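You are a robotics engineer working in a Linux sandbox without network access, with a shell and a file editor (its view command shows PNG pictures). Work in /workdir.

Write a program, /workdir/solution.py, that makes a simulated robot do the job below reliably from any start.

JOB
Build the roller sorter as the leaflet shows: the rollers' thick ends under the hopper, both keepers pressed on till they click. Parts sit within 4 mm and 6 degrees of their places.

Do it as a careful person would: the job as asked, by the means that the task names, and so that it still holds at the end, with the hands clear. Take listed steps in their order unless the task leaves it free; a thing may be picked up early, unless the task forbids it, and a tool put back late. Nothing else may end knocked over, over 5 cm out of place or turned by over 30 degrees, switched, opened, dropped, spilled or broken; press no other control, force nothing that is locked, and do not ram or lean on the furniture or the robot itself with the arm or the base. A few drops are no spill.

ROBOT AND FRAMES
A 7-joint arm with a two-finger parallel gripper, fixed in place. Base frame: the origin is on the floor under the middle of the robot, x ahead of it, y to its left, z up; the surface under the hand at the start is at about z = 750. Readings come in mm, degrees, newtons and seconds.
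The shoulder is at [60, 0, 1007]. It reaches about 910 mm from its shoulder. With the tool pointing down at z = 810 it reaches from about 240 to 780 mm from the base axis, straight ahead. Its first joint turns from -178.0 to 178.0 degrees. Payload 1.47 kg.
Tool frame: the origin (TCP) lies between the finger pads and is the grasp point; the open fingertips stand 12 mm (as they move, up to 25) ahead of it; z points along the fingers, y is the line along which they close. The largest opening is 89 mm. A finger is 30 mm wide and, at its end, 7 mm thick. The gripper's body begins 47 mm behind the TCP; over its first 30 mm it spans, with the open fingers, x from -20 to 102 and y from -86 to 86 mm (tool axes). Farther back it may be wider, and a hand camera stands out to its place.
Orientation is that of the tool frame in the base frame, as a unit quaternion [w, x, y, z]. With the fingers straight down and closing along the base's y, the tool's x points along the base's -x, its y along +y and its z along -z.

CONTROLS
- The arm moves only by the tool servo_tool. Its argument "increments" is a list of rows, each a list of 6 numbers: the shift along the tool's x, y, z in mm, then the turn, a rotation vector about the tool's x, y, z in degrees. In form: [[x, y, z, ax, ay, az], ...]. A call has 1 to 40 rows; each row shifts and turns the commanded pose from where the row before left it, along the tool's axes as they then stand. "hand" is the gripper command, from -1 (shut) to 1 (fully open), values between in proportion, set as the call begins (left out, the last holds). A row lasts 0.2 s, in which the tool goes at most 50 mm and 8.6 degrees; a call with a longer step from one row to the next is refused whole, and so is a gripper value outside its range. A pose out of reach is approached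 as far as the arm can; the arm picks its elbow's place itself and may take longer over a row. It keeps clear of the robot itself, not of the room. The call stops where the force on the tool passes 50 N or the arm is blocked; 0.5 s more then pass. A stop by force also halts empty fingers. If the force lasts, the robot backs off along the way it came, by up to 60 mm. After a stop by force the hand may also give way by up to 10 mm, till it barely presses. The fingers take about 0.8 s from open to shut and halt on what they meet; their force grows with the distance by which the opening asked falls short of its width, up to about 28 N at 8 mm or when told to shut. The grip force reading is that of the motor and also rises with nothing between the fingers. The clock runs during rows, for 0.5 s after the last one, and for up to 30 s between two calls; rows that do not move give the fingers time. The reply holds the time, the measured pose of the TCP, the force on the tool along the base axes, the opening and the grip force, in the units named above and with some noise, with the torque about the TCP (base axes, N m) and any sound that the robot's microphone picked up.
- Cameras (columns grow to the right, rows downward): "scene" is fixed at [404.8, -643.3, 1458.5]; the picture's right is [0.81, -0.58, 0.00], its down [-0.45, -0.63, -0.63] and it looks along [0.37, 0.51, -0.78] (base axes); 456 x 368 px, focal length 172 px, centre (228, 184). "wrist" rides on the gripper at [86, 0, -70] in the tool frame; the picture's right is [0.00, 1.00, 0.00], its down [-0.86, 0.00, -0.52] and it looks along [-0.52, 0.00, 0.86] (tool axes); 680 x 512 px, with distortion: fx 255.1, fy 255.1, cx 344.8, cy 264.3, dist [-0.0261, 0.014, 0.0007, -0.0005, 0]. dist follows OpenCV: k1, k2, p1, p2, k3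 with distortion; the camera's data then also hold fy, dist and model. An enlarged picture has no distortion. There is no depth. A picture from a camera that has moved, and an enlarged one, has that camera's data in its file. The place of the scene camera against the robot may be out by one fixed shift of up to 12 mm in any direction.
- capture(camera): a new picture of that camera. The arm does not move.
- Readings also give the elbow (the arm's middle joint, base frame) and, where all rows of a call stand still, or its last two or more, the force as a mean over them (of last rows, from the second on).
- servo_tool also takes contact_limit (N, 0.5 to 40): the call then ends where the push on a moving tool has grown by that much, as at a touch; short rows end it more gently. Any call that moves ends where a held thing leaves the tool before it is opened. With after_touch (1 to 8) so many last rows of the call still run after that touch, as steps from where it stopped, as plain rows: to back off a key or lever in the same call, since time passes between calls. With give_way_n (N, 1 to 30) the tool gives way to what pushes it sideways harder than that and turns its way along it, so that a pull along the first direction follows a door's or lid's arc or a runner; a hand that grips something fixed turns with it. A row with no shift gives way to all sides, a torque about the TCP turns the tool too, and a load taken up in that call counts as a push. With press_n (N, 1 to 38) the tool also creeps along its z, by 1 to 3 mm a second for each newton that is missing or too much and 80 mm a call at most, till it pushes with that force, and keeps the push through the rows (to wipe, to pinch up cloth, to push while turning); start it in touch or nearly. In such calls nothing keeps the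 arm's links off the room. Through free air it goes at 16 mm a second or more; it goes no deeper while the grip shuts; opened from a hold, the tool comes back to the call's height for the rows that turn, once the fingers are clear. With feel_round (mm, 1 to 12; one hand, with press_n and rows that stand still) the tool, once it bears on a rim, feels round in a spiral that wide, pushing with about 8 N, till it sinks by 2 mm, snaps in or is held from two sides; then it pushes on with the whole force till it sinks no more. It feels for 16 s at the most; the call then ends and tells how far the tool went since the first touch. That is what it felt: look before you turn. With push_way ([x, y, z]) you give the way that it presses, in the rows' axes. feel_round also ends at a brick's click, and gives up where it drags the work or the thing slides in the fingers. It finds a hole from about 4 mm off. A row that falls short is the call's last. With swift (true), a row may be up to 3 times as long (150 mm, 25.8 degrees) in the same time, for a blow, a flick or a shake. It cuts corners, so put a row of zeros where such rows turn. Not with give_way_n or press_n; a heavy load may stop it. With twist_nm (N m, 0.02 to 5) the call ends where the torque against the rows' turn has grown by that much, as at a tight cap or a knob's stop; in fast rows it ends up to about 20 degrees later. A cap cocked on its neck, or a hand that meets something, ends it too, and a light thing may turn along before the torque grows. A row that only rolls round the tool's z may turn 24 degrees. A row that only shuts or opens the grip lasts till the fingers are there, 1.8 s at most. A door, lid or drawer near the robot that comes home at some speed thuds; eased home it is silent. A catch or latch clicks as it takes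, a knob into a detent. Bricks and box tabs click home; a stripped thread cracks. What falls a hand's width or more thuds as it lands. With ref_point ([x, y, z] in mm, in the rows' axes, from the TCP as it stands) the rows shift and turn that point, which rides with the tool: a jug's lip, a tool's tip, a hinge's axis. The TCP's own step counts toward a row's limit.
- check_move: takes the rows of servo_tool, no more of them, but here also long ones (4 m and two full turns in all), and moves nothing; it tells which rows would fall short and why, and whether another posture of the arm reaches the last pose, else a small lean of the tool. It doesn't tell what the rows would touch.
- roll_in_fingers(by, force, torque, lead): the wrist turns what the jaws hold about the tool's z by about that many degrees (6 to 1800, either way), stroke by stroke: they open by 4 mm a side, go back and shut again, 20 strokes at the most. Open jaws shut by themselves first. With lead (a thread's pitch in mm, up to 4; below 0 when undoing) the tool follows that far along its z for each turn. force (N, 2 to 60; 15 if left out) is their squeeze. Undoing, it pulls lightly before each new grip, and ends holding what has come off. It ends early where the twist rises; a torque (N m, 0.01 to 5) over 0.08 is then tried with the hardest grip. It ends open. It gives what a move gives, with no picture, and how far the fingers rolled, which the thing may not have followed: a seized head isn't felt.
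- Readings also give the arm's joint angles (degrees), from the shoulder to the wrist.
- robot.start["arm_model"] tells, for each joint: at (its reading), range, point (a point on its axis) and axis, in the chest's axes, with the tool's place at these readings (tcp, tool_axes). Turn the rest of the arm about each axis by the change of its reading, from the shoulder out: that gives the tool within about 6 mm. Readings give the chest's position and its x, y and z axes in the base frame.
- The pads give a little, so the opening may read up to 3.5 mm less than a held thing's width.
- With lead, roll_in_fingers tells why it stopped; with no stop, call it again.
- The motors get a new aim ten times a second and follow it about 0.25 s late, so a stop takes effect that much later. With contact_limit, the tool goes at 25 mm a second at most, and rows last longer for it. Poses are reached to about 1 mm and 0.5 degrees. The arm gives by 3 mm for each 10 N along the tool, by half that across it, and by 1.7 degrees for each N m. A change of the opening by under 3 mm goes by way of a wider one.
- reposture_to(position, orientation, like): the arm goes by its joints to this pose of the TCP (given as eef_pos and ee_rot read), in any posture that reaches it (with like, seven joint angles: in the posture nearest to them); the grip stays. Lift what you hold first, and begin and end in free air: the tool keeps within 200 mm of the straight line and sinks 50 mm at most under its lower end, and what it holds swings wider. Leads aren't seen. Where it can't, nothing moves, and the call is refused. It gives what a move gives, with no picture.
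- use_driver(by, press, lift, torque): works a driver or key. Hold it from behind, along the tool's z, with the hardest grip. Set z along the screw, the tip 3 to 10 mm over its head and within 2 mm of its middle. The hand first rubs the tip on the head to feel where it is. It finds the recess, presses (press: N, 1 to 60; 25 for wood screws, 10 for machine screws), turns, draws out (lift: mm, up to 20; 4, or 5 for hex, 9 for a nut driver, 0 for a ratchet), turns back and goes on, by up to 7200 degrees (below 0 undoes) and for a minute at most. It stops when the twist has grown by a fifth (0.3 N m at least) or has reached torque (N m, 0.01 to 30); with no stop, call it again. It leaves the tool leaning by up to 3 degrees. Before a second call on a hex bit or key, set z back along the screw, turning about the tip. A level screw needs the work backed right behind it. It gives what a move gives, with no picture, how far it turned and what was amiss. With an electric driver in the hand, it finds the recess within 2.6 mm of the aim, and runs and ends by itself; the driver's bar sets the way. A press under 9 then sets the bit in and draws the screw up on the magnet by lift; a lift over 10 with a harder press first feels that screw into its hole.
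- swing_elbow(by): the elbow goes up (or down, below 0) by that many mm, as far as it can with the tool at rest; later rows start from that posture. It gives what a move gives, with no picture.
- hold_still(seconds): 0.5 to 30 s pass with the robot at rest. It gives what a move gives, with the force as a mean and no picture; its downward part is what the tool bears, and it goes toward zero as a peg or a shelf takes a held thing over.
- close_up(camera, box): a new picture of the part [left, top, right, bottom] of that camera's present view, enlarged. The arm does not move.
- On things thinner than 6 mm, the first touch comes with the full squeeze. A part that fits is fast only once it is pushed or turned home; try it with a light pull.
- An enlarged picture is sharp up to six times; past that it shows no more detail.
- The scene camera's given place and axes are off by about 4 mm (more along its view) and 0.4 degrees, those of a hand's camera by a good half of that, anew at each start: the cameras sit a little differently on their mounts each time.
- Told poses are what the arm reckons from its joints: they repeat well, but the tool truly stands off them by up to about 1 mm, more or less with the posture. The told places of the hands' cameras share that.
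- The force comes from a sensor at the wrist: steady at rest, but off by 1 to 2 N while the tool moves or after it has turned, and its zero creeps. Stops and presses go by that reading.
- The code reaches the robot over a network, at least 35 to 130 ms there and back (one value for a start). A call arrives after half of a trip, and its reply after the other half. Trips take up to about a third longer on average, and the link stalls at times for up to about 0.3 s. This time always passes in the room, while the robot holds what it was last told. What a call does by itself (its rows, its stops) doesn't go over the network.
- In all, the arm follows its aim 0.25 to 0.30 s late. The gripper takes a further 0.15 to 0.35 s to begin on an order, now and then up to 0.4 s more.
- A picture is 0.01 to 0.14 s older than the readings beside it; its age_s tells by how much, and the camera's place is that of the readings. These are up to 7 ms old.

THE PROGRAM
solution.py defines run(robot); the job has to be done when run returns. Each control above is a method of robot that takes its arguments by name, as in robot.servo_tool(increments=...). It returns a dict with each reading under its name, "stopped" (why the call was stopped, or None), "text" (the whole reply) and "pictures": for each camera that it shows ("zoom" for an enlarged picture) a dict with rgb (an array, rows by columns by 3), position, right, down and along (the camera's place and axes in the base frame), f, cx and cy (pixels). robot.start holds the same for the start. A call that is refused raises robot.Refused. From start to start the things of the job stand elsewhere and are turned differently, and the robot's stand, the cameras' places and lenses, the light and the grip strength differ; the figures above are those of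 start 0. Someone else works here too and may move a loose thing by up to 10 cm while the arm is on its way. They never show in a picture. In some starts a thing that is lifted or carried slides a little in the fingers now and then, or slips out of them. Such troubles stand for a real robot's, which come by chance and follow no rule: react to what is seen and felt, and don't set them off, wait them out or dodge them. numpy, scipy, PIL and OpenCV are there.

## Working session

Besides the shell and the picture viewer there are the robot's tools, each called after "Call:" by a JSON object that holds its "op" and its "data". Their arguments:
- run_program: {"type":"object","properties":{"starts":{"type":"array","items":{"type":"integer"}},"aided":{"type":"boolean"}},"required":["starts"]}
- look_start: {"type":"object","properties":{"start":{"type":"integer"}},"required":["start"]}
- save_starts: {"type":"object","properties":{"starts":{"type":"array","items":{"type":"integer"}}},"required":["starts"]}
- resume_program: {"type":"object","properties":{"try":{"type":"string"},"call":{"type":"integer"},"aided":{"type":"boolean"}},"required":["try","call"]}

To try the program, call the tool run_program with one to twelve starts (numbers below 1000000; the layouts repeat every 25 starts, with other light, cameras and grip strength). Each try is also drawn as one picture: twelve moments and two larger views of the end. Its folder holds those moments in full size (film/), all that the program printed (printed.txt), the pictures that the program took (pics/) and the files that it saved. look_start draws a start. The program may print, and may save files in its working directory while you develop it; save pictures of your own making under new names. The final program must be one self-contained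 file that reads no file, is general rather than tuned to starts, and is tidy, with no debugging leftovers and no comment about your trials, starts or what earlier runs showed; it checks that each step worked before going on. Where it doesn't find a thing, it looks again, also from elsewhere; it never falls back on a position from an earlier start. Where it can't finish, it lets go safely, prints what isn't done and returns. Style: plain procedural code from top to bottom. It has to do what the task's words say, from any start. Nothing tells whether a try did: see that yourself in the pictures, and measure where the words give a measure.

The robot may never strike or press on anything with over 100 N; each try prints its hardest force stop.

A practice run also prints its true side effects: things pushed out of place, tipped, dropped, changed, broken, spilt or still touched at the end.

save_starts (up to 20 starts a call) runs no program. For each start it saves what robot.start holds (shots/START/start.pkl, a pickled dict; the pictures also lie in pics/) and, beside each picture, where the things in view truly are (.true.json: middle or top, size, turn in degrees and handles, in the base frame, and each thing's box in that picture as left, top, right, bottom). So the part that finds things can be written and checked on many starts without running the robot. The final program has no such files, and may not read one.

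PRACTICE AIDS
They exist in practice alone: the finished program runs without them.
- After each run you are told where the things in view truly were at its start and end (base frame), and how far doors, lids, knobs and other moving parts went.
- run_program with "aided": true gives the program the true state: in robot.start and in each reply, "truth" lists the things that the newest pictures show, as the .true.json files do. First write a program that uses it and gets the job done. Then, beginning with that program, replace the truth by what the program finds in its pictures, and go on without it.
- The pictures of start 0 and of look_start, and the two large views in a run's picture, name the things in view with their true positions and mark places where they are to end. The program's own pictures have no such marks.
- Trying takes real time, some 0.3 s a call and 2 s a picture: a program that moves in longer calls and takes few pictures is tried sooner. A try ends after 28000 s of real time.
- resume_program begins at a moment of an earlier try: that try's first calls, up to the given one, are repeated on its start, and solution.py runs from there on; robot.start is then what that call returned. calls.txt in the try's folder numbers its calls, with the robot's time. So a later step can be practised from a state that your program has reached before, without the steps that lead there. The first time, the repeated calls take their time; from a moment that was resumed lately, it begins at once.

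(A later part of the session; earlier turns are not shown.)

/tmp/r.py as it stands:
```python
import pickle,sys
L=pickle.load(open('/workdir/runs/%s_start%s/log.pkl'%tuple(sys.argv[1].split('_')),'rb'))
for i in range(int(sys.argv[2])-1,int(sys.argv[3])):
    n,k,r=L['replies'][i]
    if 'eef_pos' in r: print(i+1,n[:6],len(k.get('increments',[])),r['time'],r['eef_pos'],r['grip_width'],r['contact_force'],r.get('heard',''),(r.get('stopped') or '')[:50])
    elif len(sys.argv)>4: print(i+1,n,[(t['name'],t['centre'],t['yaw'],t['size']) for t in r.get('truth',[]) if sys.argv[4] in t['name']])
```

```bash
cd /workdir/dev; cat -n p6_job.py | sed -n 261,500p; cat shim.py resume.py build.sh; cat /tmp/ed.py /tmp/n.sh; sed -n 283,315p p3_see.py
```

```text
   261	                 for stop in stops_at(thing, spot, held_pose()[2, 2] < 0.8)]
   262	        costs = [rate_held(stop) + lean_of(stop["pose"] @ inverse(STATE["in hand"])) / 20 for stop in stops]
   263	        for goal in [stops[index]["pose"] for index in np.argsort(costs)[:3] if np.isfinite(costs[index])] + [origin]:
   264	            if STATE["held"]:
   265	                set_down(goal)
   266	    if STATE["held"]:
   267	        note("SLIPPED", STATE["gap"], STATE["tool"][:3, 3])
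   268	        if still_held():
   269	            touch(raised(STATE["aim"], STATE["bench"] + 20 - STATE["aim"][2, 3]), 5.0, 4.0)
   270	        let_go()
   271	        thing["pose"] = origin
   272	        lost(thing, STATE["tool"][:3, 3])
   273	
   274	
   275	# ---------------------------------------------------------------- setting in
   276	
   277	def built():
   278	    """The bed with all that is built in."""
   279	    return of_kind("bed") + [thing for thing in THINGS if "seat" in thing]
   280	
   281	
   282	def see_sorter(view, frame):
   283	    """Fits the bed, with what is built on it, starting from this pose; gives the match."""
   284	    group = built()
   285	    for thing in group:
   286	        thing["pose"] = frame @ thing.get("seat", np.eye(4))
   287	    match = fit(view, group, others(*group), (5, 5, 1, 0.1, 0.1, 2), 4.0)
   288	    note("sorter", match, group, view)
   289	    return match
   290	
   291	
   292	def find_sorter():
   293	    """Measures the sorter from here, or else finds it anew from higher up. Tells whether it was seen."""
   294	    before = bed_pose()
   295	    if STATE["held"]:
   296	        STATE["held"]["pose"] = held_pose()
   297	    if see_sorter(take(), before) > SURE:
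   298	        return True
   299	    for turn in (0, 90, -90):
   300	        if look_down_at(before[:3, 3], 260, turn):
   301	            blockers = others(*built())
   302	            if STATE["held"]:
   303	                STATE["held"]["pose"] = held_pose()
   304	            view = take()
   305	            for shift in sorted(grid(span(100, 50), span(100, 50), [0]), key=norm):
   306	                found, _ = search(view, "bed", [moved(before, shift)], [30, 30, 0, 0, 0, 40], blockers, ON_BENCH)
   307	                if see_sorter(view, found["pose"]) > SURE + 0.1:
   308	                    return True
   309	    for thing in built():
   310	        thing["pose"] = before @ thing.get("seat", np.eye(4))
   311	    return False
   312	
   313	
   314	def sight(seat):
   315	    """Measures the held part and its seat in one picture; gives the pose in which it would be seated, or None.
   316	
   317	    A seat that the hand hides is taken to be where it was last seen.
   318	    """
   319	    thing, group = STATE["held"], built()
   320	    thing["pose"] = held_pose()
   321	    view = take_close(np.vstack([around(thing, 15), around(new_thing(thing["kind"], bed_pose() @ seat), 25)]))
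   322	    if thing["kind"] in ("bearing", "keeper"):
   323	        group = [one for one in group[1:] if one["kind"] in ("frame", "bearing") and one["seat"][0, 3] == seat[0, 3]]
   324	    seen = see_held(view)
   325	    in_sight = len(seen_edges(view, group, others(*group))[0]) > 30
   326	    match = fit(view, group, others(*group), (2, 2, 0.5, 0.15, 0.15, 1), 1.5) if in_sight else 1.0
   327	    note("seat", match, group, view)
   328	    goal = group[0]["pose"] @ inverse(group[0].get("seat", np.eye(4))) @ seat
   329	    note("off", (middle_of(thing) - carry(goal, thing["shape"]["middle"])) @ goal[:3, :3], turn_between(goal, thing["pose"]))
   330	    return goal if seen and match > 0.4 and still_held() else None
   331	
   332	
   333	def sits_at(thing, goal):
   334	    return (norm(middle_of(thing) - carry(goal, thing["shape"]["middle"])) < 2.5
   335	            and norm(turn_between(goal, thing["pose"])) < 3.5)
   336	
   337	
   338	def feel_in():
   339	    """Feels round on the rim on which the held part bears, till it sinks in."""
   340	    follow([STATE["aim"]] * 3, press_n=11, feel_round=3, push_way=(-STATE["aim"][2, :3]).tolist())
   341	    STATE["aim"] = STATE["tool"]
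   342	    touch(raised(STATE["aim"], -5), 2.0)
   343	
   344	
   345	def set_in(seat):
   346	    """Aligns the held part over its seat by sight and lowers it in by feel. Tells whether it went home.
   347	
   348	    Where it lands on a rim it feels round, unless that would rock a frame; else it is lifted and tried again.
   349	    """
   350	    thing, clicks = STATE["held"], STATE["catches"]
   351	    above, goal = seat_depth(thing) + 4, sight(seat)
   352	    if goal is None or (has_slid() and not np.isfinite(rate_held(seat_station(thing, seat)))):
   353	        return False
   354	    for nudge in NUDGES:
   355	        bring(raised(goal, above))
   356	        goal = sight(seat)
   357	        if goal is None:
   358	            break
   359	        bring(raised(goal @ pose(nudge), above))
   360	        lower(goal @ pose(nudge), 15.0)
   361	        if thing["kind"] not in ("bearing", "roller") and 3 < held_pose()[2, 3] - goal[2, 3] < above - 2:
   362	            feel_in()
   363	            note("felt", held_pose()[2, 3] - goal[2, 3], STATE["force"])
   364	        if STATE["catches"] > clicks:
   365	            return True
   366	        goal = sight(seat)
   367	        if goal is not None and sits_at(thing, goal):
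   368	            return True
   369	        note("STUCK", thing)
   370	        move(raised(STATE["aim"], (bed_pose() @ seat)[2, 3] + above - held_pose()[2, 3]), 4.0)
   371	        if goal is None:
   372	            break
   373	    if still_held():
   374	        move(raised(STATE["aim"], 20), 8.0)
   375	    return False
   376	
   377	
   378	def inspect(thing, seat):
   379	    """Looks at a part that should be in its seat, and notes where it lies. Tells whether it was seen."""
   380	    thing["pose"] = goal = bed_pose() @ seat
   381	    view = take_close(around(thing, 25))
   382	    seen, match = measure(view, thing["kind"], goal, IN_SEAT,
   383	                          [(4, 4, 4, 6, 6, 4), (10, 10, 10, 20, 20, 10)], pose(middle_of(thing)))
   384	    note("after", match, (middle_of(seen) - carry(goal, thing["shape"]["middle"])) @ goal[:3, :3], turn_between(goal, seen["pose"]), seen, view)
   385	    if match > SURE:
   386	        thing["pose"] = seen["pose"]
   387	    return match > SURE
   388	
   389	
   390	def seat_part(seat):
   391	    """Carries the held part to its seat, sets it in and checks it. Tells whether it sits there."""
   392	    thing, clicks = STATE["held"], STATE["catches"]
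   393	    for _ in range(3):
   394	        goal = bed_pose() @ seat
   395	        if not carry_over(goal, seat_depth(thing) + 25) or not find_sorter():
   396	            return False
   397	        if not is_at(raised(bed_pose() @ seat, seat_depth(thing) + 25) @ inverse(STATE["in hand"]), 10):
   398	            continue
   399	        if not set_in(seat):
   400	            return False
   401	        let_go()
   402	        seen = inspect(thing, seat) or (look_down_at(middle_of(thing), 230, 0) and inspect(thing, seat))
   403	        if STATE["catches"] > clicks or (seen and sits_at(thing, bed_pose() @ seat)):
   404	            thing.update(seat=seat, pose=bed_pose() @ seat)
   405	            return True
   406	        if not seen:
   407	            lost(thing)
   408	            return False
   409	        note("NOT SEATED", thing)
   410	        tool = thing["pose"] @ STATE["grip"]["tool"]
   411	        if not travel(raised(tool, 50), tool) or not pick_up(thing, STATE["grip"]):
   412	            return False
   413	    return False
   414	
   415	
   416	def press_home(keeper, force):
   417	    """Presses on a keeper's middle with the shut fingertips."""
   418	    stop = station("keeper", keeper["pose"], others(keeper), False, 45)
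   419	    pushes = [{"tool": pose(20 * Z, turn * Z) @ pose(turn=(180 + lean) * X) @ pose([0, -lean / 3, -fingertip(0)]),
   420	               "width": 0, "cost": lean / 10} for turn in range(0, 360, 45) for lean in (0, 20)]
   421	    push = min(pushes, key=lambda push: push["cost"] + rate(stop, push))
   422	    tool = keeper["pose"] @ push["tool"]
   423	    if np.isfinite(rate(stop, push)) and travel(raised(tool, 45), tool):
   424	        set_gap(0)
   425	        touch(tool, 8.0, 4.0)
   426	        touch(raised(tool, -12 - 0.6 * force), force)
   427	        note("PRESSED", STATE["tool"][2, 3] - tool[2, 3], STATE["force"], STATE["catches"])
   428	        move(raised(tool, 45), 10.0)
   429	        set_gap(FULL_GAP / 2)
   430	
   431	
   432	def keepers_hold():
   433	    """Presses on the keepers that are built in till each has been heard to click. Tells whether they all have."""
   434	    keepers = [thing for thing in built() if thing["kind"] == "keeper"]
   435	    for force in (12.0, 18.0, 28.0):
   436	        for keeper in sorted(keepers, key=lambda keeper: norm(middle_of(keeper) - STATE["tool"][:3, 3])):
   437	            if STATE["catches"] < len(keepers):
   438	                press_home(keeper, force)
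   439	    return STATE["catches"] >= len(keepers)
   440	
   441	
   442	def build_in(kind, place):
   443	    """Fetches a part of this kind and seats it at this place on the bed. Tells whether it sits there."""
   444	    seats, banned = [pose(place, turn * Z) for turn in ((0,) if kind in ("roller", "hopper") else (0, 180))], set()
   445	    for _ in range(14):
   446	        goal, is_seat = fetch(kind, seats, banned) or (None, False)
   447	        if is_seat and seat_part(min(seats, key=lambda seat: norm(turn_between(bed_pose() @ seat, goal)))):
   448	            return keepers_hold()
   449	        if goal is not None and not is_seat:
   450	            set_down(goal)
   451	        if STATE["held"]:
   452	            free_hand()
   453	    return False
   454	
   455	
   456	def misplaced():
   457	    """Looks at the whole sorter from two sides, with the hand clear; gives the parts that show out of their seats."""
   458	    doubted, confirmed = [], []
   459	    for turn in (90, 0):
   460	        if look_down_at(bed_pose()[:3, 3], 290, turn) and find_sorter():
   461	            view = take_close(corners_of(built()[0]))
   462	            for thing in built()[1:]:
   463	                if colour_cover(view, thing, others(thing))[1] > 0.5:
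   464	                    seen, match = measure(view, thing["kind"], thing["pose"], IN_SEAT, [], None)
   465	                    note("final", match, middle_of(seen) - middle_of(thing), seen, view)
   466	                    (confirmed if match > SURE and sits_at(seen, thing["pose"]) else doubted).append(id(thing))
   467	    return [thing["kind"] for thing in built() if id(thing) in doubted and id(thing) not in confirmed]
   468	
   469	
   470	def run(robot):
   471	    THINGS.clear()
   472	    STATE.update(robot=robot, mount=np.eye(4), bench=BENCH_HEIGHT, held=None, catches=0, clutter=np.zeros((0, 3)))
   473	    read(robot.start)
   474	    learn_arm(robot.start)
   475	    STATE["aim"] = STATE["tool"]
   476	    learn_bench_hue(view_of(robot.start["pictures"]["wrist"]))
   477	    survey()
   478	    if settle_camera():
   479	        finish(STEPS)
   480	    else:
   481	        print("Not done: the bed was not found, so nothing is built.")
   482	
   483	
   484	def finish(steps):
   485	    left = list(steps)
   486	    while left and build_in(*left[0]):
   487	        left.pop(0)
   488	    undone = misplaced() + [kind for kind, _ in left]
   489	    print("Not done: " + ", ".join(undone) if undone else "The sorter is built.")
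   490	
   491	
   492	OUTLOOKS = [(0, 400, 10), (30, 420, 15), (33, 640, 31), (0, 620, 31), (-36, 640, 31), (-30, 420, 15)]
   493	IN_SEAT = (0.7, 0.7, 0.4, 0.3, 0.3, 0.5)
   494	NUDGES = [(0, 0, 0), (0, 0, 0), (0.8, 0, 0), (-0.8, 0, 0), (0, 1.5, 0), (0, -1.5, 0), (1.6, 0, 0), (-1.6, 0, 0)]
   495	STEPS = ([(colour + " cup", (x, 0, 8)) for colour, x in [("red", -63), ("green", 0), ("yellow", 63)]]
   496	         + [("frame", (x, 0, 8)) for x in (-112, 112)]
   497	         + [("bearing", (x, y, 70)) for x in (-112, 112) for y in (20, -20)]
   498	         + [("roller", (0, y, 83)) for y in (20, -20)]
   499	         + [("keeper", (x, 0, 90)) for x in (-112, 112)] + [("hopper", (-68, 0, 103))])


# ======== development only
import pickle, time, traceback, json
np.set_printoptions(precision=2, suppress=True, linewidth=200)
NOTES, REPLIES, SHOTS = [], [], []
def note(tag, *args):
    words, things, view = [], [], None
    for a in args:
        if isinstance(a, dict) and 'image' in a: view = a
        elif isinstance(a, dict): things.append(a)
        elif isinstance(a, list) and a and isinstance(a[0], dict): things += a
        elif isinstance(a, (float, np.floating)): words.append(f'{a:.2f}')
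        else: words.append(str(a).replace('\n', ' '))
    if things: words.append(f"{things[0]['kind']}@{middle_of(things[0]).round(1)}y{np.degrees(np.arctan2(things[0]['pose'][1,0],things[0]['pose'][0,0])):.1f}")
    line = f"{len(REPLIES)} {tag} " + ' '.join(words)
    if view is not None:
        line += f' #{len(SHOTS)}'
        SHOTS.append({'tag': tag, 'call': view.get('call'), 'camera': view['camera'], 'tool': view['hand']['pose'], 'gap': view.get('gap'),
                      'things': [(t['kind'], t['pose'].copy()) for t in things], 'all': [(t['kind'], t['pose'].copy()) for t in THINGS if not any(t is u for u in things) and not any(t['kind']==u['kind'] and norm(middle_of(t)-middle_of(u))<15 for u in things)]})
    NOTES.append(line)
    if ECHO: print(line)
ECHO = False
_view_of = view_of
def view_of(picture):
    v = _view_of(picture); v['call'] = len(REPLIES); v['gap'] = STATE['gap']; return v
class Recorder:
    def __init__(s, robot): s.robot, s.start, s.Refused = robot, robot.start, robot.Refused
    def __getattr__(s, name):
        def call(**k):
            try: r = getattr(s.robot, name)(**k)
            except s.Refused as e:
                REPLIES.append((name, k, {'refused': str(e)})); note('REFUSED', name, str(e)[:200]); raise
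            REPLIES.append((name, k, {**r, 'pictures': {c: {**p, 'rgb': cv2.imencode('.jpg', np.ascontiguousarray(p['rgb']), [cv2.IMWRITE_JPEG_QUALITY, 96, cv2.IMWRITE_JPEG_SAMPLING_FACTOR, cv2.IMWRITE_JPEG_SAMPLING_FACTOR_444])[1]} for c, p in (r.get('pictures') or {}).items()}}))
            if r.get('stopped') and 'contact_limit' not in k: note('STOPPED', name, r['stopped'], r.get('contact_force'))
            return r
        return call
_run = run
def run(robot):
    t0 = time.process_time()
    try: (_resume if RESUME else _run)(Recorder(robot))
    except Exception: print(traceback.format_exc()[-1200:])
    open('notes.txt', 'w').write('\n'.join(NOTES) + '\n')
    pickle.dump({'start': robot.start, 'replies': REPLIES, 'shots': SHOTS, 'checkpoints': CHECKPOINTS, 'hue': STATE.get('bench hue')}, open('log.pkl', 'wb'))
    print('calls', len(REPLIES), 'cpu', round(time.process_time() - t0), '|'.join(' '.join(l.split('@')[0].split()[:4]) for l in NOTES if l.split()[1].isupper() and l.split()[1] != 'STEP')[:600])
CHECKPOINTS = {}
_build_in = build_in
def build_in(kind, place):
    note('STEP', kind, place)
    CHECKPOINTS[len(REPLIES)] = pickle.dumps({'things': [{k: v for k, v in t.items() if k in ('kind', 'pose', 'seat')} for t in THINGS], 'step': STEPS.index((kind, place)),
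        'state': {k: ({a: b for a, b in v.items() if a in ('focal', 'centre', 'told', 'camera', 'size')} | {'hand': {'pose': v['hand']['pose']}} if k == 'wide' else v) for k, v in STATE.items() if k != 'robot'}})
    return _build_in(kind, place)
RESUME = None
def _resume(robot):
    import base64, zlib
    c = pickle.loads(zlib.decompress(base64.b85decode(RESUME)))
    THINGS[:] = [dict(t, shape=SHAPES[t['kind']]) for t in c['things']]; STATE.update({'catches': 0} | c['state'], robot=robot)
    finish(STEPS[c['step']:])
import pickle,sys,base64,zlib,os
d='/workdir/runs/%s_start%s'%tuple(sys.argv[1].split('_')); C=pickle.load(open(d+'/log.pkl','rb'))['checkpoints']
os.system('/workdir/dev/build.sh')
print({k:pickle.loads(v)['step'] for k,v in C.items()})
k=[k for k,v in C.items() if pickle.loads(v)['step']==int(sys.argv[2])][0]
open('/workdir/solution.py','a').write('RESUME = %r\n'%base64.b85encode(zlib.compress(C[k]))); print('call',k,d)
#!/bin/bash
cd /workdir
if [ "$1" = final ]; then python3 dev/strip.py; else cat dev/p[0-9]_*.py dev/shim.py > solution.py; fi
python3 -m py_compile solution.py && wc -l solution.py
class F:
    def __init__(s,n):
        import glob; s.p=glob.glob('/workdir/dev/p%d_*.py'%n)[0]; s.s=open(s.p).read()
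    def rep(s,a,b):
        assert s.s.count(a)==1,(s.s.count(a),a); s.s=s.s.replace(a,b); open(s.p,'w').write(s.s)
    def cut(s,a,b,new):
        i=s.s.index(a); j=s.s.index(b,i); s.s=s.s[:i]+new+s.s[j:]; open(s.p,'w').write(s.s)
#!/bin/bash
d=/workdir/runs/${1%_*}_start${1#*_}
awk -v a=$2 -v b=$3 '$1>=a && $1<=b' $d/notes.txt | grep -v -E " (${4:-travel}) " | sed -E 's/ +/ /g; s/\[ /[/g; s/ (bed|frame|keeper|bearing|roller|hopper|rest|[a-z]+ cup)@[^#]*/ /' | cut -c1-130
    strong *= (steep / (cv2.dilate(steep, np.ones((3, 3))) + 1e-6)) ** 2
    edges = np.dstack([strong * np.exp(2.5 * (np.cos(2 * angle - k * np.pi / 4) - 1)) for k in range(8)])
    free = 1 - taken
    free[[0, -1]] = free[:, [0, -1]] = 0
    return small, edges, colour, free


def rough_scores(small, edges, colour, free, thing, changes, dice):
    """How well the thing agrees with the edges and the colour after each of many changes of pose."""
    eye = small["camera"][:3, 3]
    points, along, share = shown_edges(thing, eye, [])
    few = dice.permutation(len(points))[:140]
    spots = np.vstack([points[few], (points + along)[few], dice.permutation(upper_faces(thing, eye))[:60]])
    to_camera = (inverse(small["camera"]) @ changes)[:, :3].transpose(1, 0, 2).reshape(-1, 4)
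    x, y, z = (to_camera @ np.c_[spots, np.ones(len(spots))].T).astype(np.float32).reshape(3, len(changes), -1)
    columns, rows = (part / np.maximum(z, 1) * float(small["focal"][k]) + float(small["centre"][k] + 0.5)
                     for k, part in enumerate((x, y)))
    width, height = small["size"]
    cells = np.clip(rows, 0, height - 1).astype(int) * width + np.clip(columns, 0, width - 1).astype(int)
    counted, count = free.take(cells), len(few)
    across, down = (part[:, count:2 * count] - part[:, :count] for part in (columns, rows))
    direction = (np.arctan2(across, -down) * (8 / np.pi) + 8.5).astype(int) & 7
    on_edges = (counted[:, :count] * edges.take(8 * cells[:, :count] + direction)) @ share[few]
    on_edges /= 0.7 * counted[:, :count] @ share[few] + 0.3 * share[few].sum() + 1e-6
    on_colour = (counted * colour.take(cells))[:, 2 * count:].sum(axis=1) / (counted[:, 2 * count:].sum(axis=1) + 2)
    return (0.05 + on_edges) * (0.1 + on_colour)


def scatter(spread, count, dice):
    """Random changes of pose within the spread, after a first one that changes nothing."""
    draws = np.vstack([np.zeros(6), dice.uniform(-1, 1, (count - 1, 6)) * spread])
    changes = np.tile(np.eye(4), (count, 1, 1))
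    changes[:, :3, :3], changes[:, :3, 3] = Rotation.from_rotvec(np.radians(draws[:, 3:])).as_matrix(), draws[:, :3]
```

```bash
cd /workdir; export OMP_NUM_THREADS=1; /tmp/n.sh 016_162 250 340; python3 /tmp/r.py 016_162 283 330 | cut -c1-220
```

```text
250 held 0.92 [-0.07 -0.05 0.09] [-0. 0.03 0.03] #111
250 seat 0.86 #112
250 off [0.67 0.09 15.88] [0.05 -0.24 -0.12]
252 lowered -0.86 [0.6 -0.3 -1.4] 0
253 held 0.99 [-0.26 -0.47 0.03] [0.03 -0.06 -0.04] #113
253 seat 0.88 #114
253 off [0.58 0.04 -0.74] [-0.09 -0.34 -0.03]
256 after 0.97 [0.43 -0.36 -0.45] [-0.02 -0.37 0.07] #115
256 STEP roller (0, -20, 83)
256 plan roller 29 0.01 0.25 True [660.89 -200.93 795.26]
258 locate 0.97 #116
261 down [0.01 0.03 -1. ] [0.2 0.1 0.2]
262 shut 28.80 29 [1.2 -0.2 0. ]
263 lifted 28.80 [0.2 0.2 -3.8]
267 sorter 0.85 #117
268 held 0.87 [-0.02 -0.06 -0.11] [0.01 0.14 0.21] #118
268 seat 0.89 #119
268 off [0.5 0.19 37.2 ] [-0.1 0.08 -0.5 ]
270 held 0.94 [-0.53 -0.35 0.69] [0.03 -0.19 0.14] #120
270 seat 0.87 #121
270 off [-0.28 -0.31 15.12] [-0.08 0.11 -0.03]
272 lowered -0.65 [0.7 -1.7 -3.3] 0
273 held 0.94 [-0.12 0.38 -0.15] [0.01 0.06 -0.1 ] #122
273 seat 0.79 #123
273 off [-0.63 -1.05 -0.84] [0.05 -0.36 -0.09]
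276 after 0.96 [-0.22 -0.92 -0.35] [0.04 -0.42 -0. ] #124
276 STEP keeper (-112, 0, 90)
276 plan keeper 84 0.01 0.31 True [733.99 170.06 772.18]
279 locate 1.00 #125
282 down [0.5 0.18 1.29] [-0.1 0. 0.2]
283 shut 84.00 84 [0. 0. 0.8]
284 lifted 84.00 [-0.1 0.1 -0.2]
286 STOPPED reposture_to the held thing left the tool; the commanded pose is now the measured one [-0.3, 0.6, 0.4]
286 HEARD thud
287 SLIPPED 0.00 [493.3 71.9 1051. ]
289 LOST 
290 seek keeper [673.75 146.18 842.82]
292 found keeper 0.90 0.00 #126
292 plan keeper 84 0.02 0.31 True [708.86 216.47 772.87]
294 locate 0.99 #127
297 down [0.67 0.26 0.97] [-0.1 0. 0.2]
298 shut 84.00 84 [0.1 0.3 1.1]
299 lifted 84.00 [-0.2 0. -0.2]
303 sorter 0.80 #128
304 held 0.98 [0.09 0.07 0.17] [-0. -0.09 0.01] #129
304 seat 0.90 #130
304 off [-0.15 1.03 37.34] [0.09 0. -0.04]
306 held 0.98 [-0.28 0.09 -0.28] [-0.01 -0.21 0.01] #131
306 seat 0.90 #132
306 off [-0.61 0.15 14.78] [0.03 0.19 -0.02]
308 lowered -0.52 [-2.1 0.6 1.8] 0
309 held 0.97 [-0.02 -0.22 -0.02] [0.04 -0.1 -0.05] #133
309 seat 0.88 #134
309 off [0.12 -0.08 -0.45] [-0.01 0.39 -0.04]
312 after 0.99 [0.44 -0.48 0.11] [-0.07 0.44 -0.47] #135
316 PRESSED -8.29 [-0.2 0. 0.4] 0
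322 PRESSED -8.29 [0.1 -0.1 0.3] 0
328 PRESSED -8.39 [0.2 0.1 0.1] 0
332 sorter 0.78 #136
333 final 0.95 [-0.92 -0.6 0.24] #137
333 final 0.95 [-0.05 0.9 0.23] #138
333 final 0.76 [-0.47 -0.09 0.06] #139
333 final 0.66 [0.7 0.73 0.09] #140
333 final 0.97 [0.22 0.81 -0.13] #141
333 final 0.90 [-0.42 0.31 -0.07] #142
333 final 0.92 [0.24 0.03 -0.27] #143
333 final 0.88 [-0.36 0.07 0.12] #144
335 sorter 0.80 #145
336 final 0.96 [-0.81 -1.17 0.43] #146
336 final 0.95 [-0.13 0.44 0.15] #147
336 final 0.90 [-0.16 0.26 -0.09] #148
336 final 0.90 [-0.54 -0.24 0.34] #149
336 final 0.97 [-0.1 -0.66 0.03] #150
336 final 0.73 [-0.3 -0.77 0.22] #151
283 servo_ 2 427.4 [733.5, 170.8, 770.9] 84.0 [0.0, 0.0, 0.8]  
284 servo_ 4 428.9 [733.6, 170.8, 800.6] 84.0 [-0.1, 0.1, -0.2]  
285 servo_ 4 431.1 [733.9, 171.2, 900.5] 84.0 [0.0, 0.2, 0.1]  
286 repost 0 433.4 [492.2, 72.4, 1051.2] 1.2 [-0.3, 0.6, 0.4] thud the held thing left the tool; the commanded pose i
287 servo_ 2 434.4 [493.3, 71.9, 1051.0] 0.0 [0.1, 0.4, 0.3]  
288 servo_ 2 436.3 [493.2, 71.9, 1051.0] 12.8 [0.1, 0.5, 0.2]  
289 servo_ 5 437.9 [493.0, 71.8, 1100.9] 12.8 [0.1, 0.4, 0.2]  
290 repost 0 439.7 [687.9, 150.0, 951.2] 12.8 [0.5, 0.3, 0.6]  
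293 repost 0 444.0 [709.0, 217.1, 838.4] 12.8 [0.6, 0.4, 0.2]  
295 servo_ 2 446.5 [708.7, 216.8, 838.0] 88.5 [0.1, 0.1, 0.2]  
296 servo_ 1 447.3 [708.0, 217.4, 837.9] 88.5 [0.3, 0.0, 0.2]  
297 servo_ 17 451.4 [707.6, 216.8, 770.9] 88.5 [-0.1, 0.0, 0.2]  
298 servo_ 2 452.8 [707.6, 216.9, 771.7] 84.0 [0.1, 0.3, 1.1]  
299 servo_ 4 454.3 [707.7, 216.9, 801.3] 84.0 [-0.2, 0.0, -0.2]  
300 servo_ 5 456.5 [707.9, 217.9, 940.6] 84.0 [0.1, -0.1, 0.1]  
301 repost 0 459.2 [451.8, 3.4, 940.7] 84.0 [0.1, 0.2, -0.1]  
302 servo_ 2 460.2 [452.0, 3.3, 899.6] 84.0 [0.1, 0.2, 0.1]  
305 servo_ 3 462.2 [451.6, 2.3, 876.8] 84.0 [-0.2, 0.0, -0.1]  
307 servo_ 1 463.3 [451.7, 2.5, 877.1] 84.0 [0.0, 0.1, -0.1]  
308 servo_ 23 467.8 [452.1, 2.2, 861.5] 84.0 [-2.1, 0.6, 1.8]  stopped in row 20: the force on the tool changed b
310 servo_ 2 469.5 [452.2, 2.1, 861.5] 88.8 [0.1, -0.2, 0.2]  
311 servo_ 5 471.1 [451.3, 2.1, 911.7] 88.8 [-0.1, 0.2, 0.1]  
313 repost 0 472.4 [451.5, 2.4, 929.9] 88.8 [0.1, 0.2, 0.0]  
314 servo_ 2 474.4 [451.9, 2.4, 930.2] 0.0 [0.0, 0.0, 0.0]  
315 servo_ 12 477.4 [451.6, 2.6, 884.9] 0.0 [0.1, -0.2, 0.2]  
316 servo_ 17 480.9 [452.7, 2.5, 876.8] 0.0 [-0.2, 0.0, 0.4]  stopped in row 14: the force on the tool changed b
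317 servo_ 6 482.7 [451.9, 2.4, 930.2] 0.0 [0.2, 0.0, 0.0]  
318 servo_ 2 484.5 [451.7, 2.3, 929.7] 44.0 [0.0, 0.1, -0.3]  
319 repost 0 485.5 [451.7, 2.3, 929.7] 44.0 [0.0, 0.2, -0.2]  
320 servo_ 2 487.1 [451.7, 2.3, 929.7] 0.0 [-0.1, 0.0, -0.2]  
321 servo_ 12 490.2 [451.8, 2.5, 884.4] 0.0 [-0.1, 0.1, 0.2]  
322 servo_ 19 493.9 [452.8, 2.4, 876.8] 0.0 [0.1, -0.1, 0.3]  stopped in row 15: the force on the tool changed b
323 servo_ 6 495.7 [451.7, 2.4, 929.4] 0.0 [0.1, -0.1, -0.4]  
324 servo_ 2 497.4 [451.8, 2.4, 929.3] 44.8 [0.1, -0.1, -0.2]  
325 repost 0 498.4 [451.8, 2.4, 929.4] 44.8 [0.0, -0.1, -0.1]  
326 servo_ 2 500.0 [451.7, 2.4, 930.3] 0.0 [0.1, -0.2, -0.1]  
327 servo_ 12 503.1 [451.8, 2.3, 884.3] 0.0 [0.0, -0.1, -0.1]  
328 servo_ 24 507.6 [453.0, 2.4, 876.7] 0.0 [0.2, 0.1, 0.1]  stopped in row 19: the force on the tool changed b
329 servo_ 6 509.4 [452.1, 2.4, 929.5] 0.0 [-0.1, 0.1, -0.1]  
330 servo_ 2 511.0 [452.0, 2.4, 929.7] 44.5 [-0.1, 0.3, 0.0]  
```

```bash
cd /workdir; ls runs/016_start162; cat runs/016_start162/*.json | head -c 3000; ls; ls start0 start0/pics
```

```text
calls.txt
film
film.png
log.pkl
notes.txt
pics
printed.txt
solution.py
__pycache__
dev
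pics
runs
shots
solution.py
start0
start0:
pics

start0/pics:
000_scene.json
000_scene.png
000_wrist.json
000_wrist.pngcat: 'runs/016_start162/*.json': No such file or directory
```

```bash
cd /workdir; for d in runs/01[2-6]_*; do echo "== $d"; awk '/STEP keeper/{f=1} /STEP hopper/{f=0} f' $d/notes.txt | grep -E "plan|lowered|HEARD|PRESSED|felt" | sed -E 's/ +/ /g' | cut -c1-90 | tr '\n' ';'; echo; done | cut -c1-600
```

```text
== runs/012_start153
0 plan keeper 84 0.03 0.32 True [421.24 336.79 771.49];16 HEARD snap;16 lowered -1.13 [ 0.5 1.8 -0.9] 1;17 HEARD pop;20 HEARD snap;20 lowered -1.15 [-0.4 0.2 0.5] 1;21 HEARD pop;24 lowered 7.93 [-0.3 0.4 0.4] 0;25 HEARD snap;27 HEARD pop;30 HEARD snap;30 lowered -0.65 [3.4 1. 0.5] 1;31 HEARD pop;34 lowered 7.96 [-0.2 2.1 0. ] 0;35 HEARD snap;37 HEARD pop;40 HEARD snap;40 lowered 0.69 [ 0.5 -0.9 0.1] 1;41 HEARD pop;44 HEARD snap;44 lowered 0.41 [ 2.8 -0.5 0.5] 1;45 HEARD pop;48 lowered 11.25 [-0.5 0.5 1.1] 0;49 HEARD snap;51 HEARD pop;57 HEARD snap;57 lowered 0.02 [0.2 0.5 0.2] 1;58 lowered -8.
== runs/013_start152
307 plan keeper 84 0.01 0.18 True [422.45 91.91 772.01];329 lowered 7.67 [-0.1 -0.1 0.1] 0;331 plan keeper 84 0.00 0.17 True [450. 90. 771.92];348 lowered 0.02 [ 0. -0.1 0.5] 0;350 plan keeper 84 0.00 0.17 True [ 320. -300. 771.92];371 lowered 0.18 [-0.1 0.1 0.5] 0;373 plan keeper 84 0.00 0.18 True [450. 90. 771.92];394 lowered 8.75 [0. 0. 0.6] 0;396 plan keeper 84 0.00 0.18 True [450. 90. 771.92];413 lowered -0.32 [0.1 0.1 0.7] 0;415 plan keeper 84 0.00 0.18 True [ 320. -300. 771.92];432 lowered 0.16 [ 0. -0.2 0.4] 0;434 plan keeper 84 0.00 0.20 True [ 320. -300. 771.92];454 lowered -0.24 [-0
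== runs/013_start154
375 plan keeper 84 0.02 0.25 True [396.94 57.49 772.98];395 lowered 3.20 [0.1 0.2 0.9] 0;397 plan keeper 84 60.00 30.28 True [587.09 179.07 774.35];402 plan keeper 84 0.10 0.28 True [592.71 163.79 773.79];420 lowered 8.35 [-0.4 0. 0.3] 0;422 plan keeper 84 0.00 0.31 True [590. 170. 772.93];422 plan keeper 84 0.00 0.31 True [590. 170. 769.93];422 plan keeper 84 0.00 0.31 True [582.38 167.56 769.93];422 plan keeper 84 0.00 0.31 True [597.62 172.44 769.93];422 plan keeper 84 0.00 0.31 True [590. 170. 767.93];422 plan keeper 84 0.00 0.31 True [590. 170. 772.93];422 plan keeper 84 0.00 0.31 True [5
== runs/013_start155
327 plan keeper 84 0.02 0.74 True [694.04 -78.65 771.36];335 plan keeper 84 0.02 0.74 True [694.16 -77.42 768.38];340 plan keeper 84 0.21 0.74 True [750.05 -58.24 772.68];357 HEARD snap;357 lowered -1.02 [ 0. -0.2 0.9] 1;360 plan keeper 84 0.02 0.52 True [738.58 192.23 771.34];374 HEARD snap;374 lowered -0.33 [-0.8 -0.1 0.4] 2;
== runs/014_start156
288 plan keeper 84 0.02 0.11 True [399.5 223.64 771.21];303 plan keeper 84 0.25 0.11 True [402.17 216.14 773.42];319 lowered 6.36 [-0.7 0.4 -0.3] 0;320 HEARD snap;321 felt -1.35 [0.4 0.4 0.6];324 plan keeper 84 45.01 44.89 True [783.47 433.28 773.52];342 lowered 9.02 [-1.2 -0.1 -0.7] 1;343 HEARD snap;344 felt 0.94 [0.4 0.2 0.5];
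== runs/014_start157
272 plan keeper 84 45.00 45.00 False [820.45 158.61 773.86];284 lowered -0.00 [-0.1 0.1 0.8] 0;286 plan keeper 84 0.00 0.15 True [620. -50. 771.22];302 HEARD snap;302 lowered -0.59 [ 0.5 0.3 -0.4] 1;305 plan keeper 20 60.00 60.13 True [835.46 316.15 778.15];322 lowered -0.75 [-0.2 -0.1 0.8] 1;324 plan keeper 84 0.00 0.30 True [620. -50. 771.22];342 HEARD snap;342 lowered -0.24 [0. 0.1 0.7] 2;
== runs/014_start158
393 plan keeper 84 0.02 0.66 True [740.7 95.34 771.73];409 HEARD snap;409 lowered -0.73 [-0.4 0.2 0.6] 1;412 plan keeper 20 60.00 59.73 True [801.61 275.67 778.74];434 lowered 2.04 [-0.4 0.6 0.7] 1;436 plan keeper 20 60.00 59.88 True [802.02 275.83 778.7 ];454 lowered 1.20 [-0.1 0. 0.3] 1;456 plan keeper 84 0.00 0.31 True [540. 100. 771.83];474 HEARD snap;474 lowered 0.64 [-0.2 0.2 0.9] 2;
== runs/014_start159
271 plan keeper 84 0.01 0.29 True [663.75 61.57 771.97];288 HEARD snap;288 lowered -0.20 [-0.6 0.3 0.2] 1;291 plan keeper 84 0.02 0.20 True [549.65 322.17 771.85];307 HEARD snap;307 lowered -0.48 [0.6 0.6 0. ] 2;
== runs/015_start159
429 plan keeper 84 0.01 0.52 True [663.75 61.57 771.97];439 HEARD thud;447 plan keeper 84 0.09 0.52 True [653.28 50.86 772.94];463 HEARD snap;463 lowered -0.60 [-0.6 0.2 0.3] 1;466 plan keeper 84 0.02 0.30 True [549.65 322.17 771.85];483 HEARD snap;483 lowered -0.04 [-0.7 0.1 0.8] 2;
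== runs/016_start160
307 plan keeper 84 0.03 0.59 True [540.78 345.48 771.13];323 HEARD snap;323 lowered -0.63 [ 0. -0.6 0.2] 1;326 plan keeper 84 0.02 0.56 True [718.28 76.54 771.14];340 HEARD snap;340 lowered 0.24 [-0.6 -0.3 0.5] 2;
== runs/016_start161

== runs/016_start162
276 plan keeper 84 0.01 0.31 True [733.99 170.06 772.18];286 HEARD thud;292 plan keeper 84 0.02 0.31 True [708.86 216.47 772.87];308 lowered -0.52 [-2.1 0.6 1.8] 0;316 PRESSED -8.29 [-0.2 0. 0.4] 0;322 PRESSED -8.29 [ 0.1 -0.1 0.3] 0;328 PRESSED -8.39 [0.2 0.1 0.1] 0;
== runs/016_start176
302 plan keeper 84 0.03 0.10 True [769.2 -15.3 771.71];318 HEARD snap;318 lowered -0.22 [ 1.8 -0.2 -0.7] 1;321 plan keeper 84 0.00 0.09 True [588.43 92.33 771.7 ];338 HEARD snap;338 lowered 0.22 [ 1.9 0.1 -0.7] 2;
== runs/016_start177
307 plan keeper 84 0.00 0.44 True [423.58 91.96 771.79];324 HEARD snap;324 lowered -1.05 [-1.1 0.2 0.8] 1;327 plan keeper 84 0.04 0.25 True [744.84 -80.34 771.93];342 HEARD snap;342 lowered -0.35 [-0.3 -0.2 0.9] 2;
== runs/016_start179
273 plan keeper 84 0.01 0.40 True [397.97 56.31 773.05];290 HEARD snap;290 lowered 0.86 [-0.3 -0.3 0.5] 1;293 plan keeper 84 0.02 0.33 True [364.51 258.64 772.87];308 HEARD snap;308 lowered -0.27 [-0.7 -0.2 0.5] 2;
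```

```bash
cd /workdir; python3 - <<'E'
import pickle,json
L=pickle.load(open('runs/016_start162/log.pkl','rb'))
R=L['replies']
for i in (278,291,293,311,332):
    t=R[i][2].get('truth')
    if t:
        for x in t:
            if 'keeper' in json.dumps(x): print(i,json.dumps(x))
E
cat shots/0/pics/000_scene.true.json 2>/dev/null | head -c 1500; ls shots | head -30
```

```text
278 {"name": "orange keeper", "centre": [627.0, 331.0, 756.0], "size": [20.0, 84.0, 12.0], "yaw": 151.0, "tilt": 0, "foot_top_z": [750.0, 762.0]}
278 {"name": "orange keeper", "centre": [734.0, 171.0, 756.0], "size": [20.0, 84.0, 12.0], "yaw": 85.0, "tilt": 0, "foot_top_z": [750.0, 762.0]}
291 {"name": "orange keeper", "centre": [627.0, 331.0, 756.0], "size": [20.0, 84.0, 12.0], "yaw": 151.0, "tilt": 0, "foot_top_z": [750.0, 762.0]}
291 {"name": "orange keeper", "centre": [708.0, 217.0, 756.0], "size": [20.0, 84.0, 12.0], "yaw": -132.0, "tilt": 180, "foot_top_z": [750.0, 762.0]}
293 {"name": "orange keeper", "centre": [627.0, 331.0, 756.0], "size": [20.0, 84.0, 12.0], "yaw": 151.0, "tilt": 0, "foot_top_z": [750.0, 762.0]}
293 {"name": "orange keeper", "centre": [708.0, 217.0, 756.0], "size": [20.0, 84.0, 12.0], "yaw": -132.0, "tilt": 180, "foot_top_z": [750.0, 762.0]}
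311 {"name": "orange keeper", "centre": [627.0, 331.0, 756.0], "size": [20.0, 84.0, 12.0], "yaw": 151.0, "tilt": 0, "foot_top_z": [750.0, 762.0]}
311 {"name": "orange keeper", "centre": [452.0, 2.0, 846.0], "size": [20.0, 84.0, 12.0], "yaw": -180.0, "tilt": 180, "foot_top_z": [840.0, 852.0]}
332 {"name": "orange keeper", "centre": [627.0, 331.0, 756.0], "size": [20.0, 84.0, 12.0], "yaw": 151.0, "tilt": 0, "foot_top_z": [750.0, 762.0]}
332 {"name": "orange keeper", "centre": [452.0, 2.0, 846.0], "size": [20.0, 84.0, 12.0], "yaw": -180.0, "tilt": 180, "foot_top_z": [840.0, 852.0]}
{"time_s": 0.0, "things": [{"name": "sorter bed", "centre": [499.0, -9.0, 817.0], "size": [290.0, 144.0, 134.0], "yaw": 132.0, "tilt": 0, "foot_top_z": [750.0, 884.0], "box": [142, 168, 204, 199]}, {"name": "red catch cup", "centre": [719.0, -376.0, 771.0], "size": [54.0, 52.0, 42.0], "yaw": -24.0, "tilt": 0, "foot_top_z": [750.0, 792.0], "box": [244, 201, 258, 217]}, {"name": "green catch cup", "centre": [702.0, -56.0, 771.0], "size": [54.0, 52.0, 42.0], "yaw": 63.0, "tilt": 0, "foot_top_z": [750.0, 792.0], "box": [206, 163, 216, 176]}, {"name": "yellow catch cup", "centre": [419.0, -383.0, 771.0], "size": [54.0, 52.0, 42.0], "yaw": -156.0, "tilt": 0, "foot_top_z": [750.0, 792.0], "box": [184, 238, 204, 259]}, {"name": "end frame", "centre": [582.0, 230.0, 796.0], "size": [20.0, 84.0, 93.0], "yaw": -69.0, "tilt": 0, "foot_top_z": [750.0, 843.0], "box": [161, 138, 177, 157]}, {"name": "bronze bearing", "centre": [661.0, 217.0, 760.0], "size": [32.0, 28.0, 20.0], "yaw": -97.0, "tilt": 0, "foot_top_z": [750.0, 769.0]}, {"name": "bronze bearing", "centre": [666.0, 285.0, 760.0], "size": [32.0, 28.0, 20.0], "yaw": -47.0, "tilt": 0, "foot_top_z": [750.0, 769.0]}, {"name": "end frame", "centre": [480.0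, 249.0, 796.0], "size": [20.0, 84.0, 93.0], "yaw": -86.0, "tilt": 0, "foot_top_z": [750.0, 843.0], "box": [141, 144, 161, 162]}, {"name": "bronze bearing", "centre": [343.0, 179.0, 760.0], "size": [32.0, 28.0, 20.0], "yaw": 96.0, "tilt": 0, "foot_top_z": [750.0, 769.0], "box": [130, 0
1
10
11
12
2
3
4
5
6
7
8
9
```

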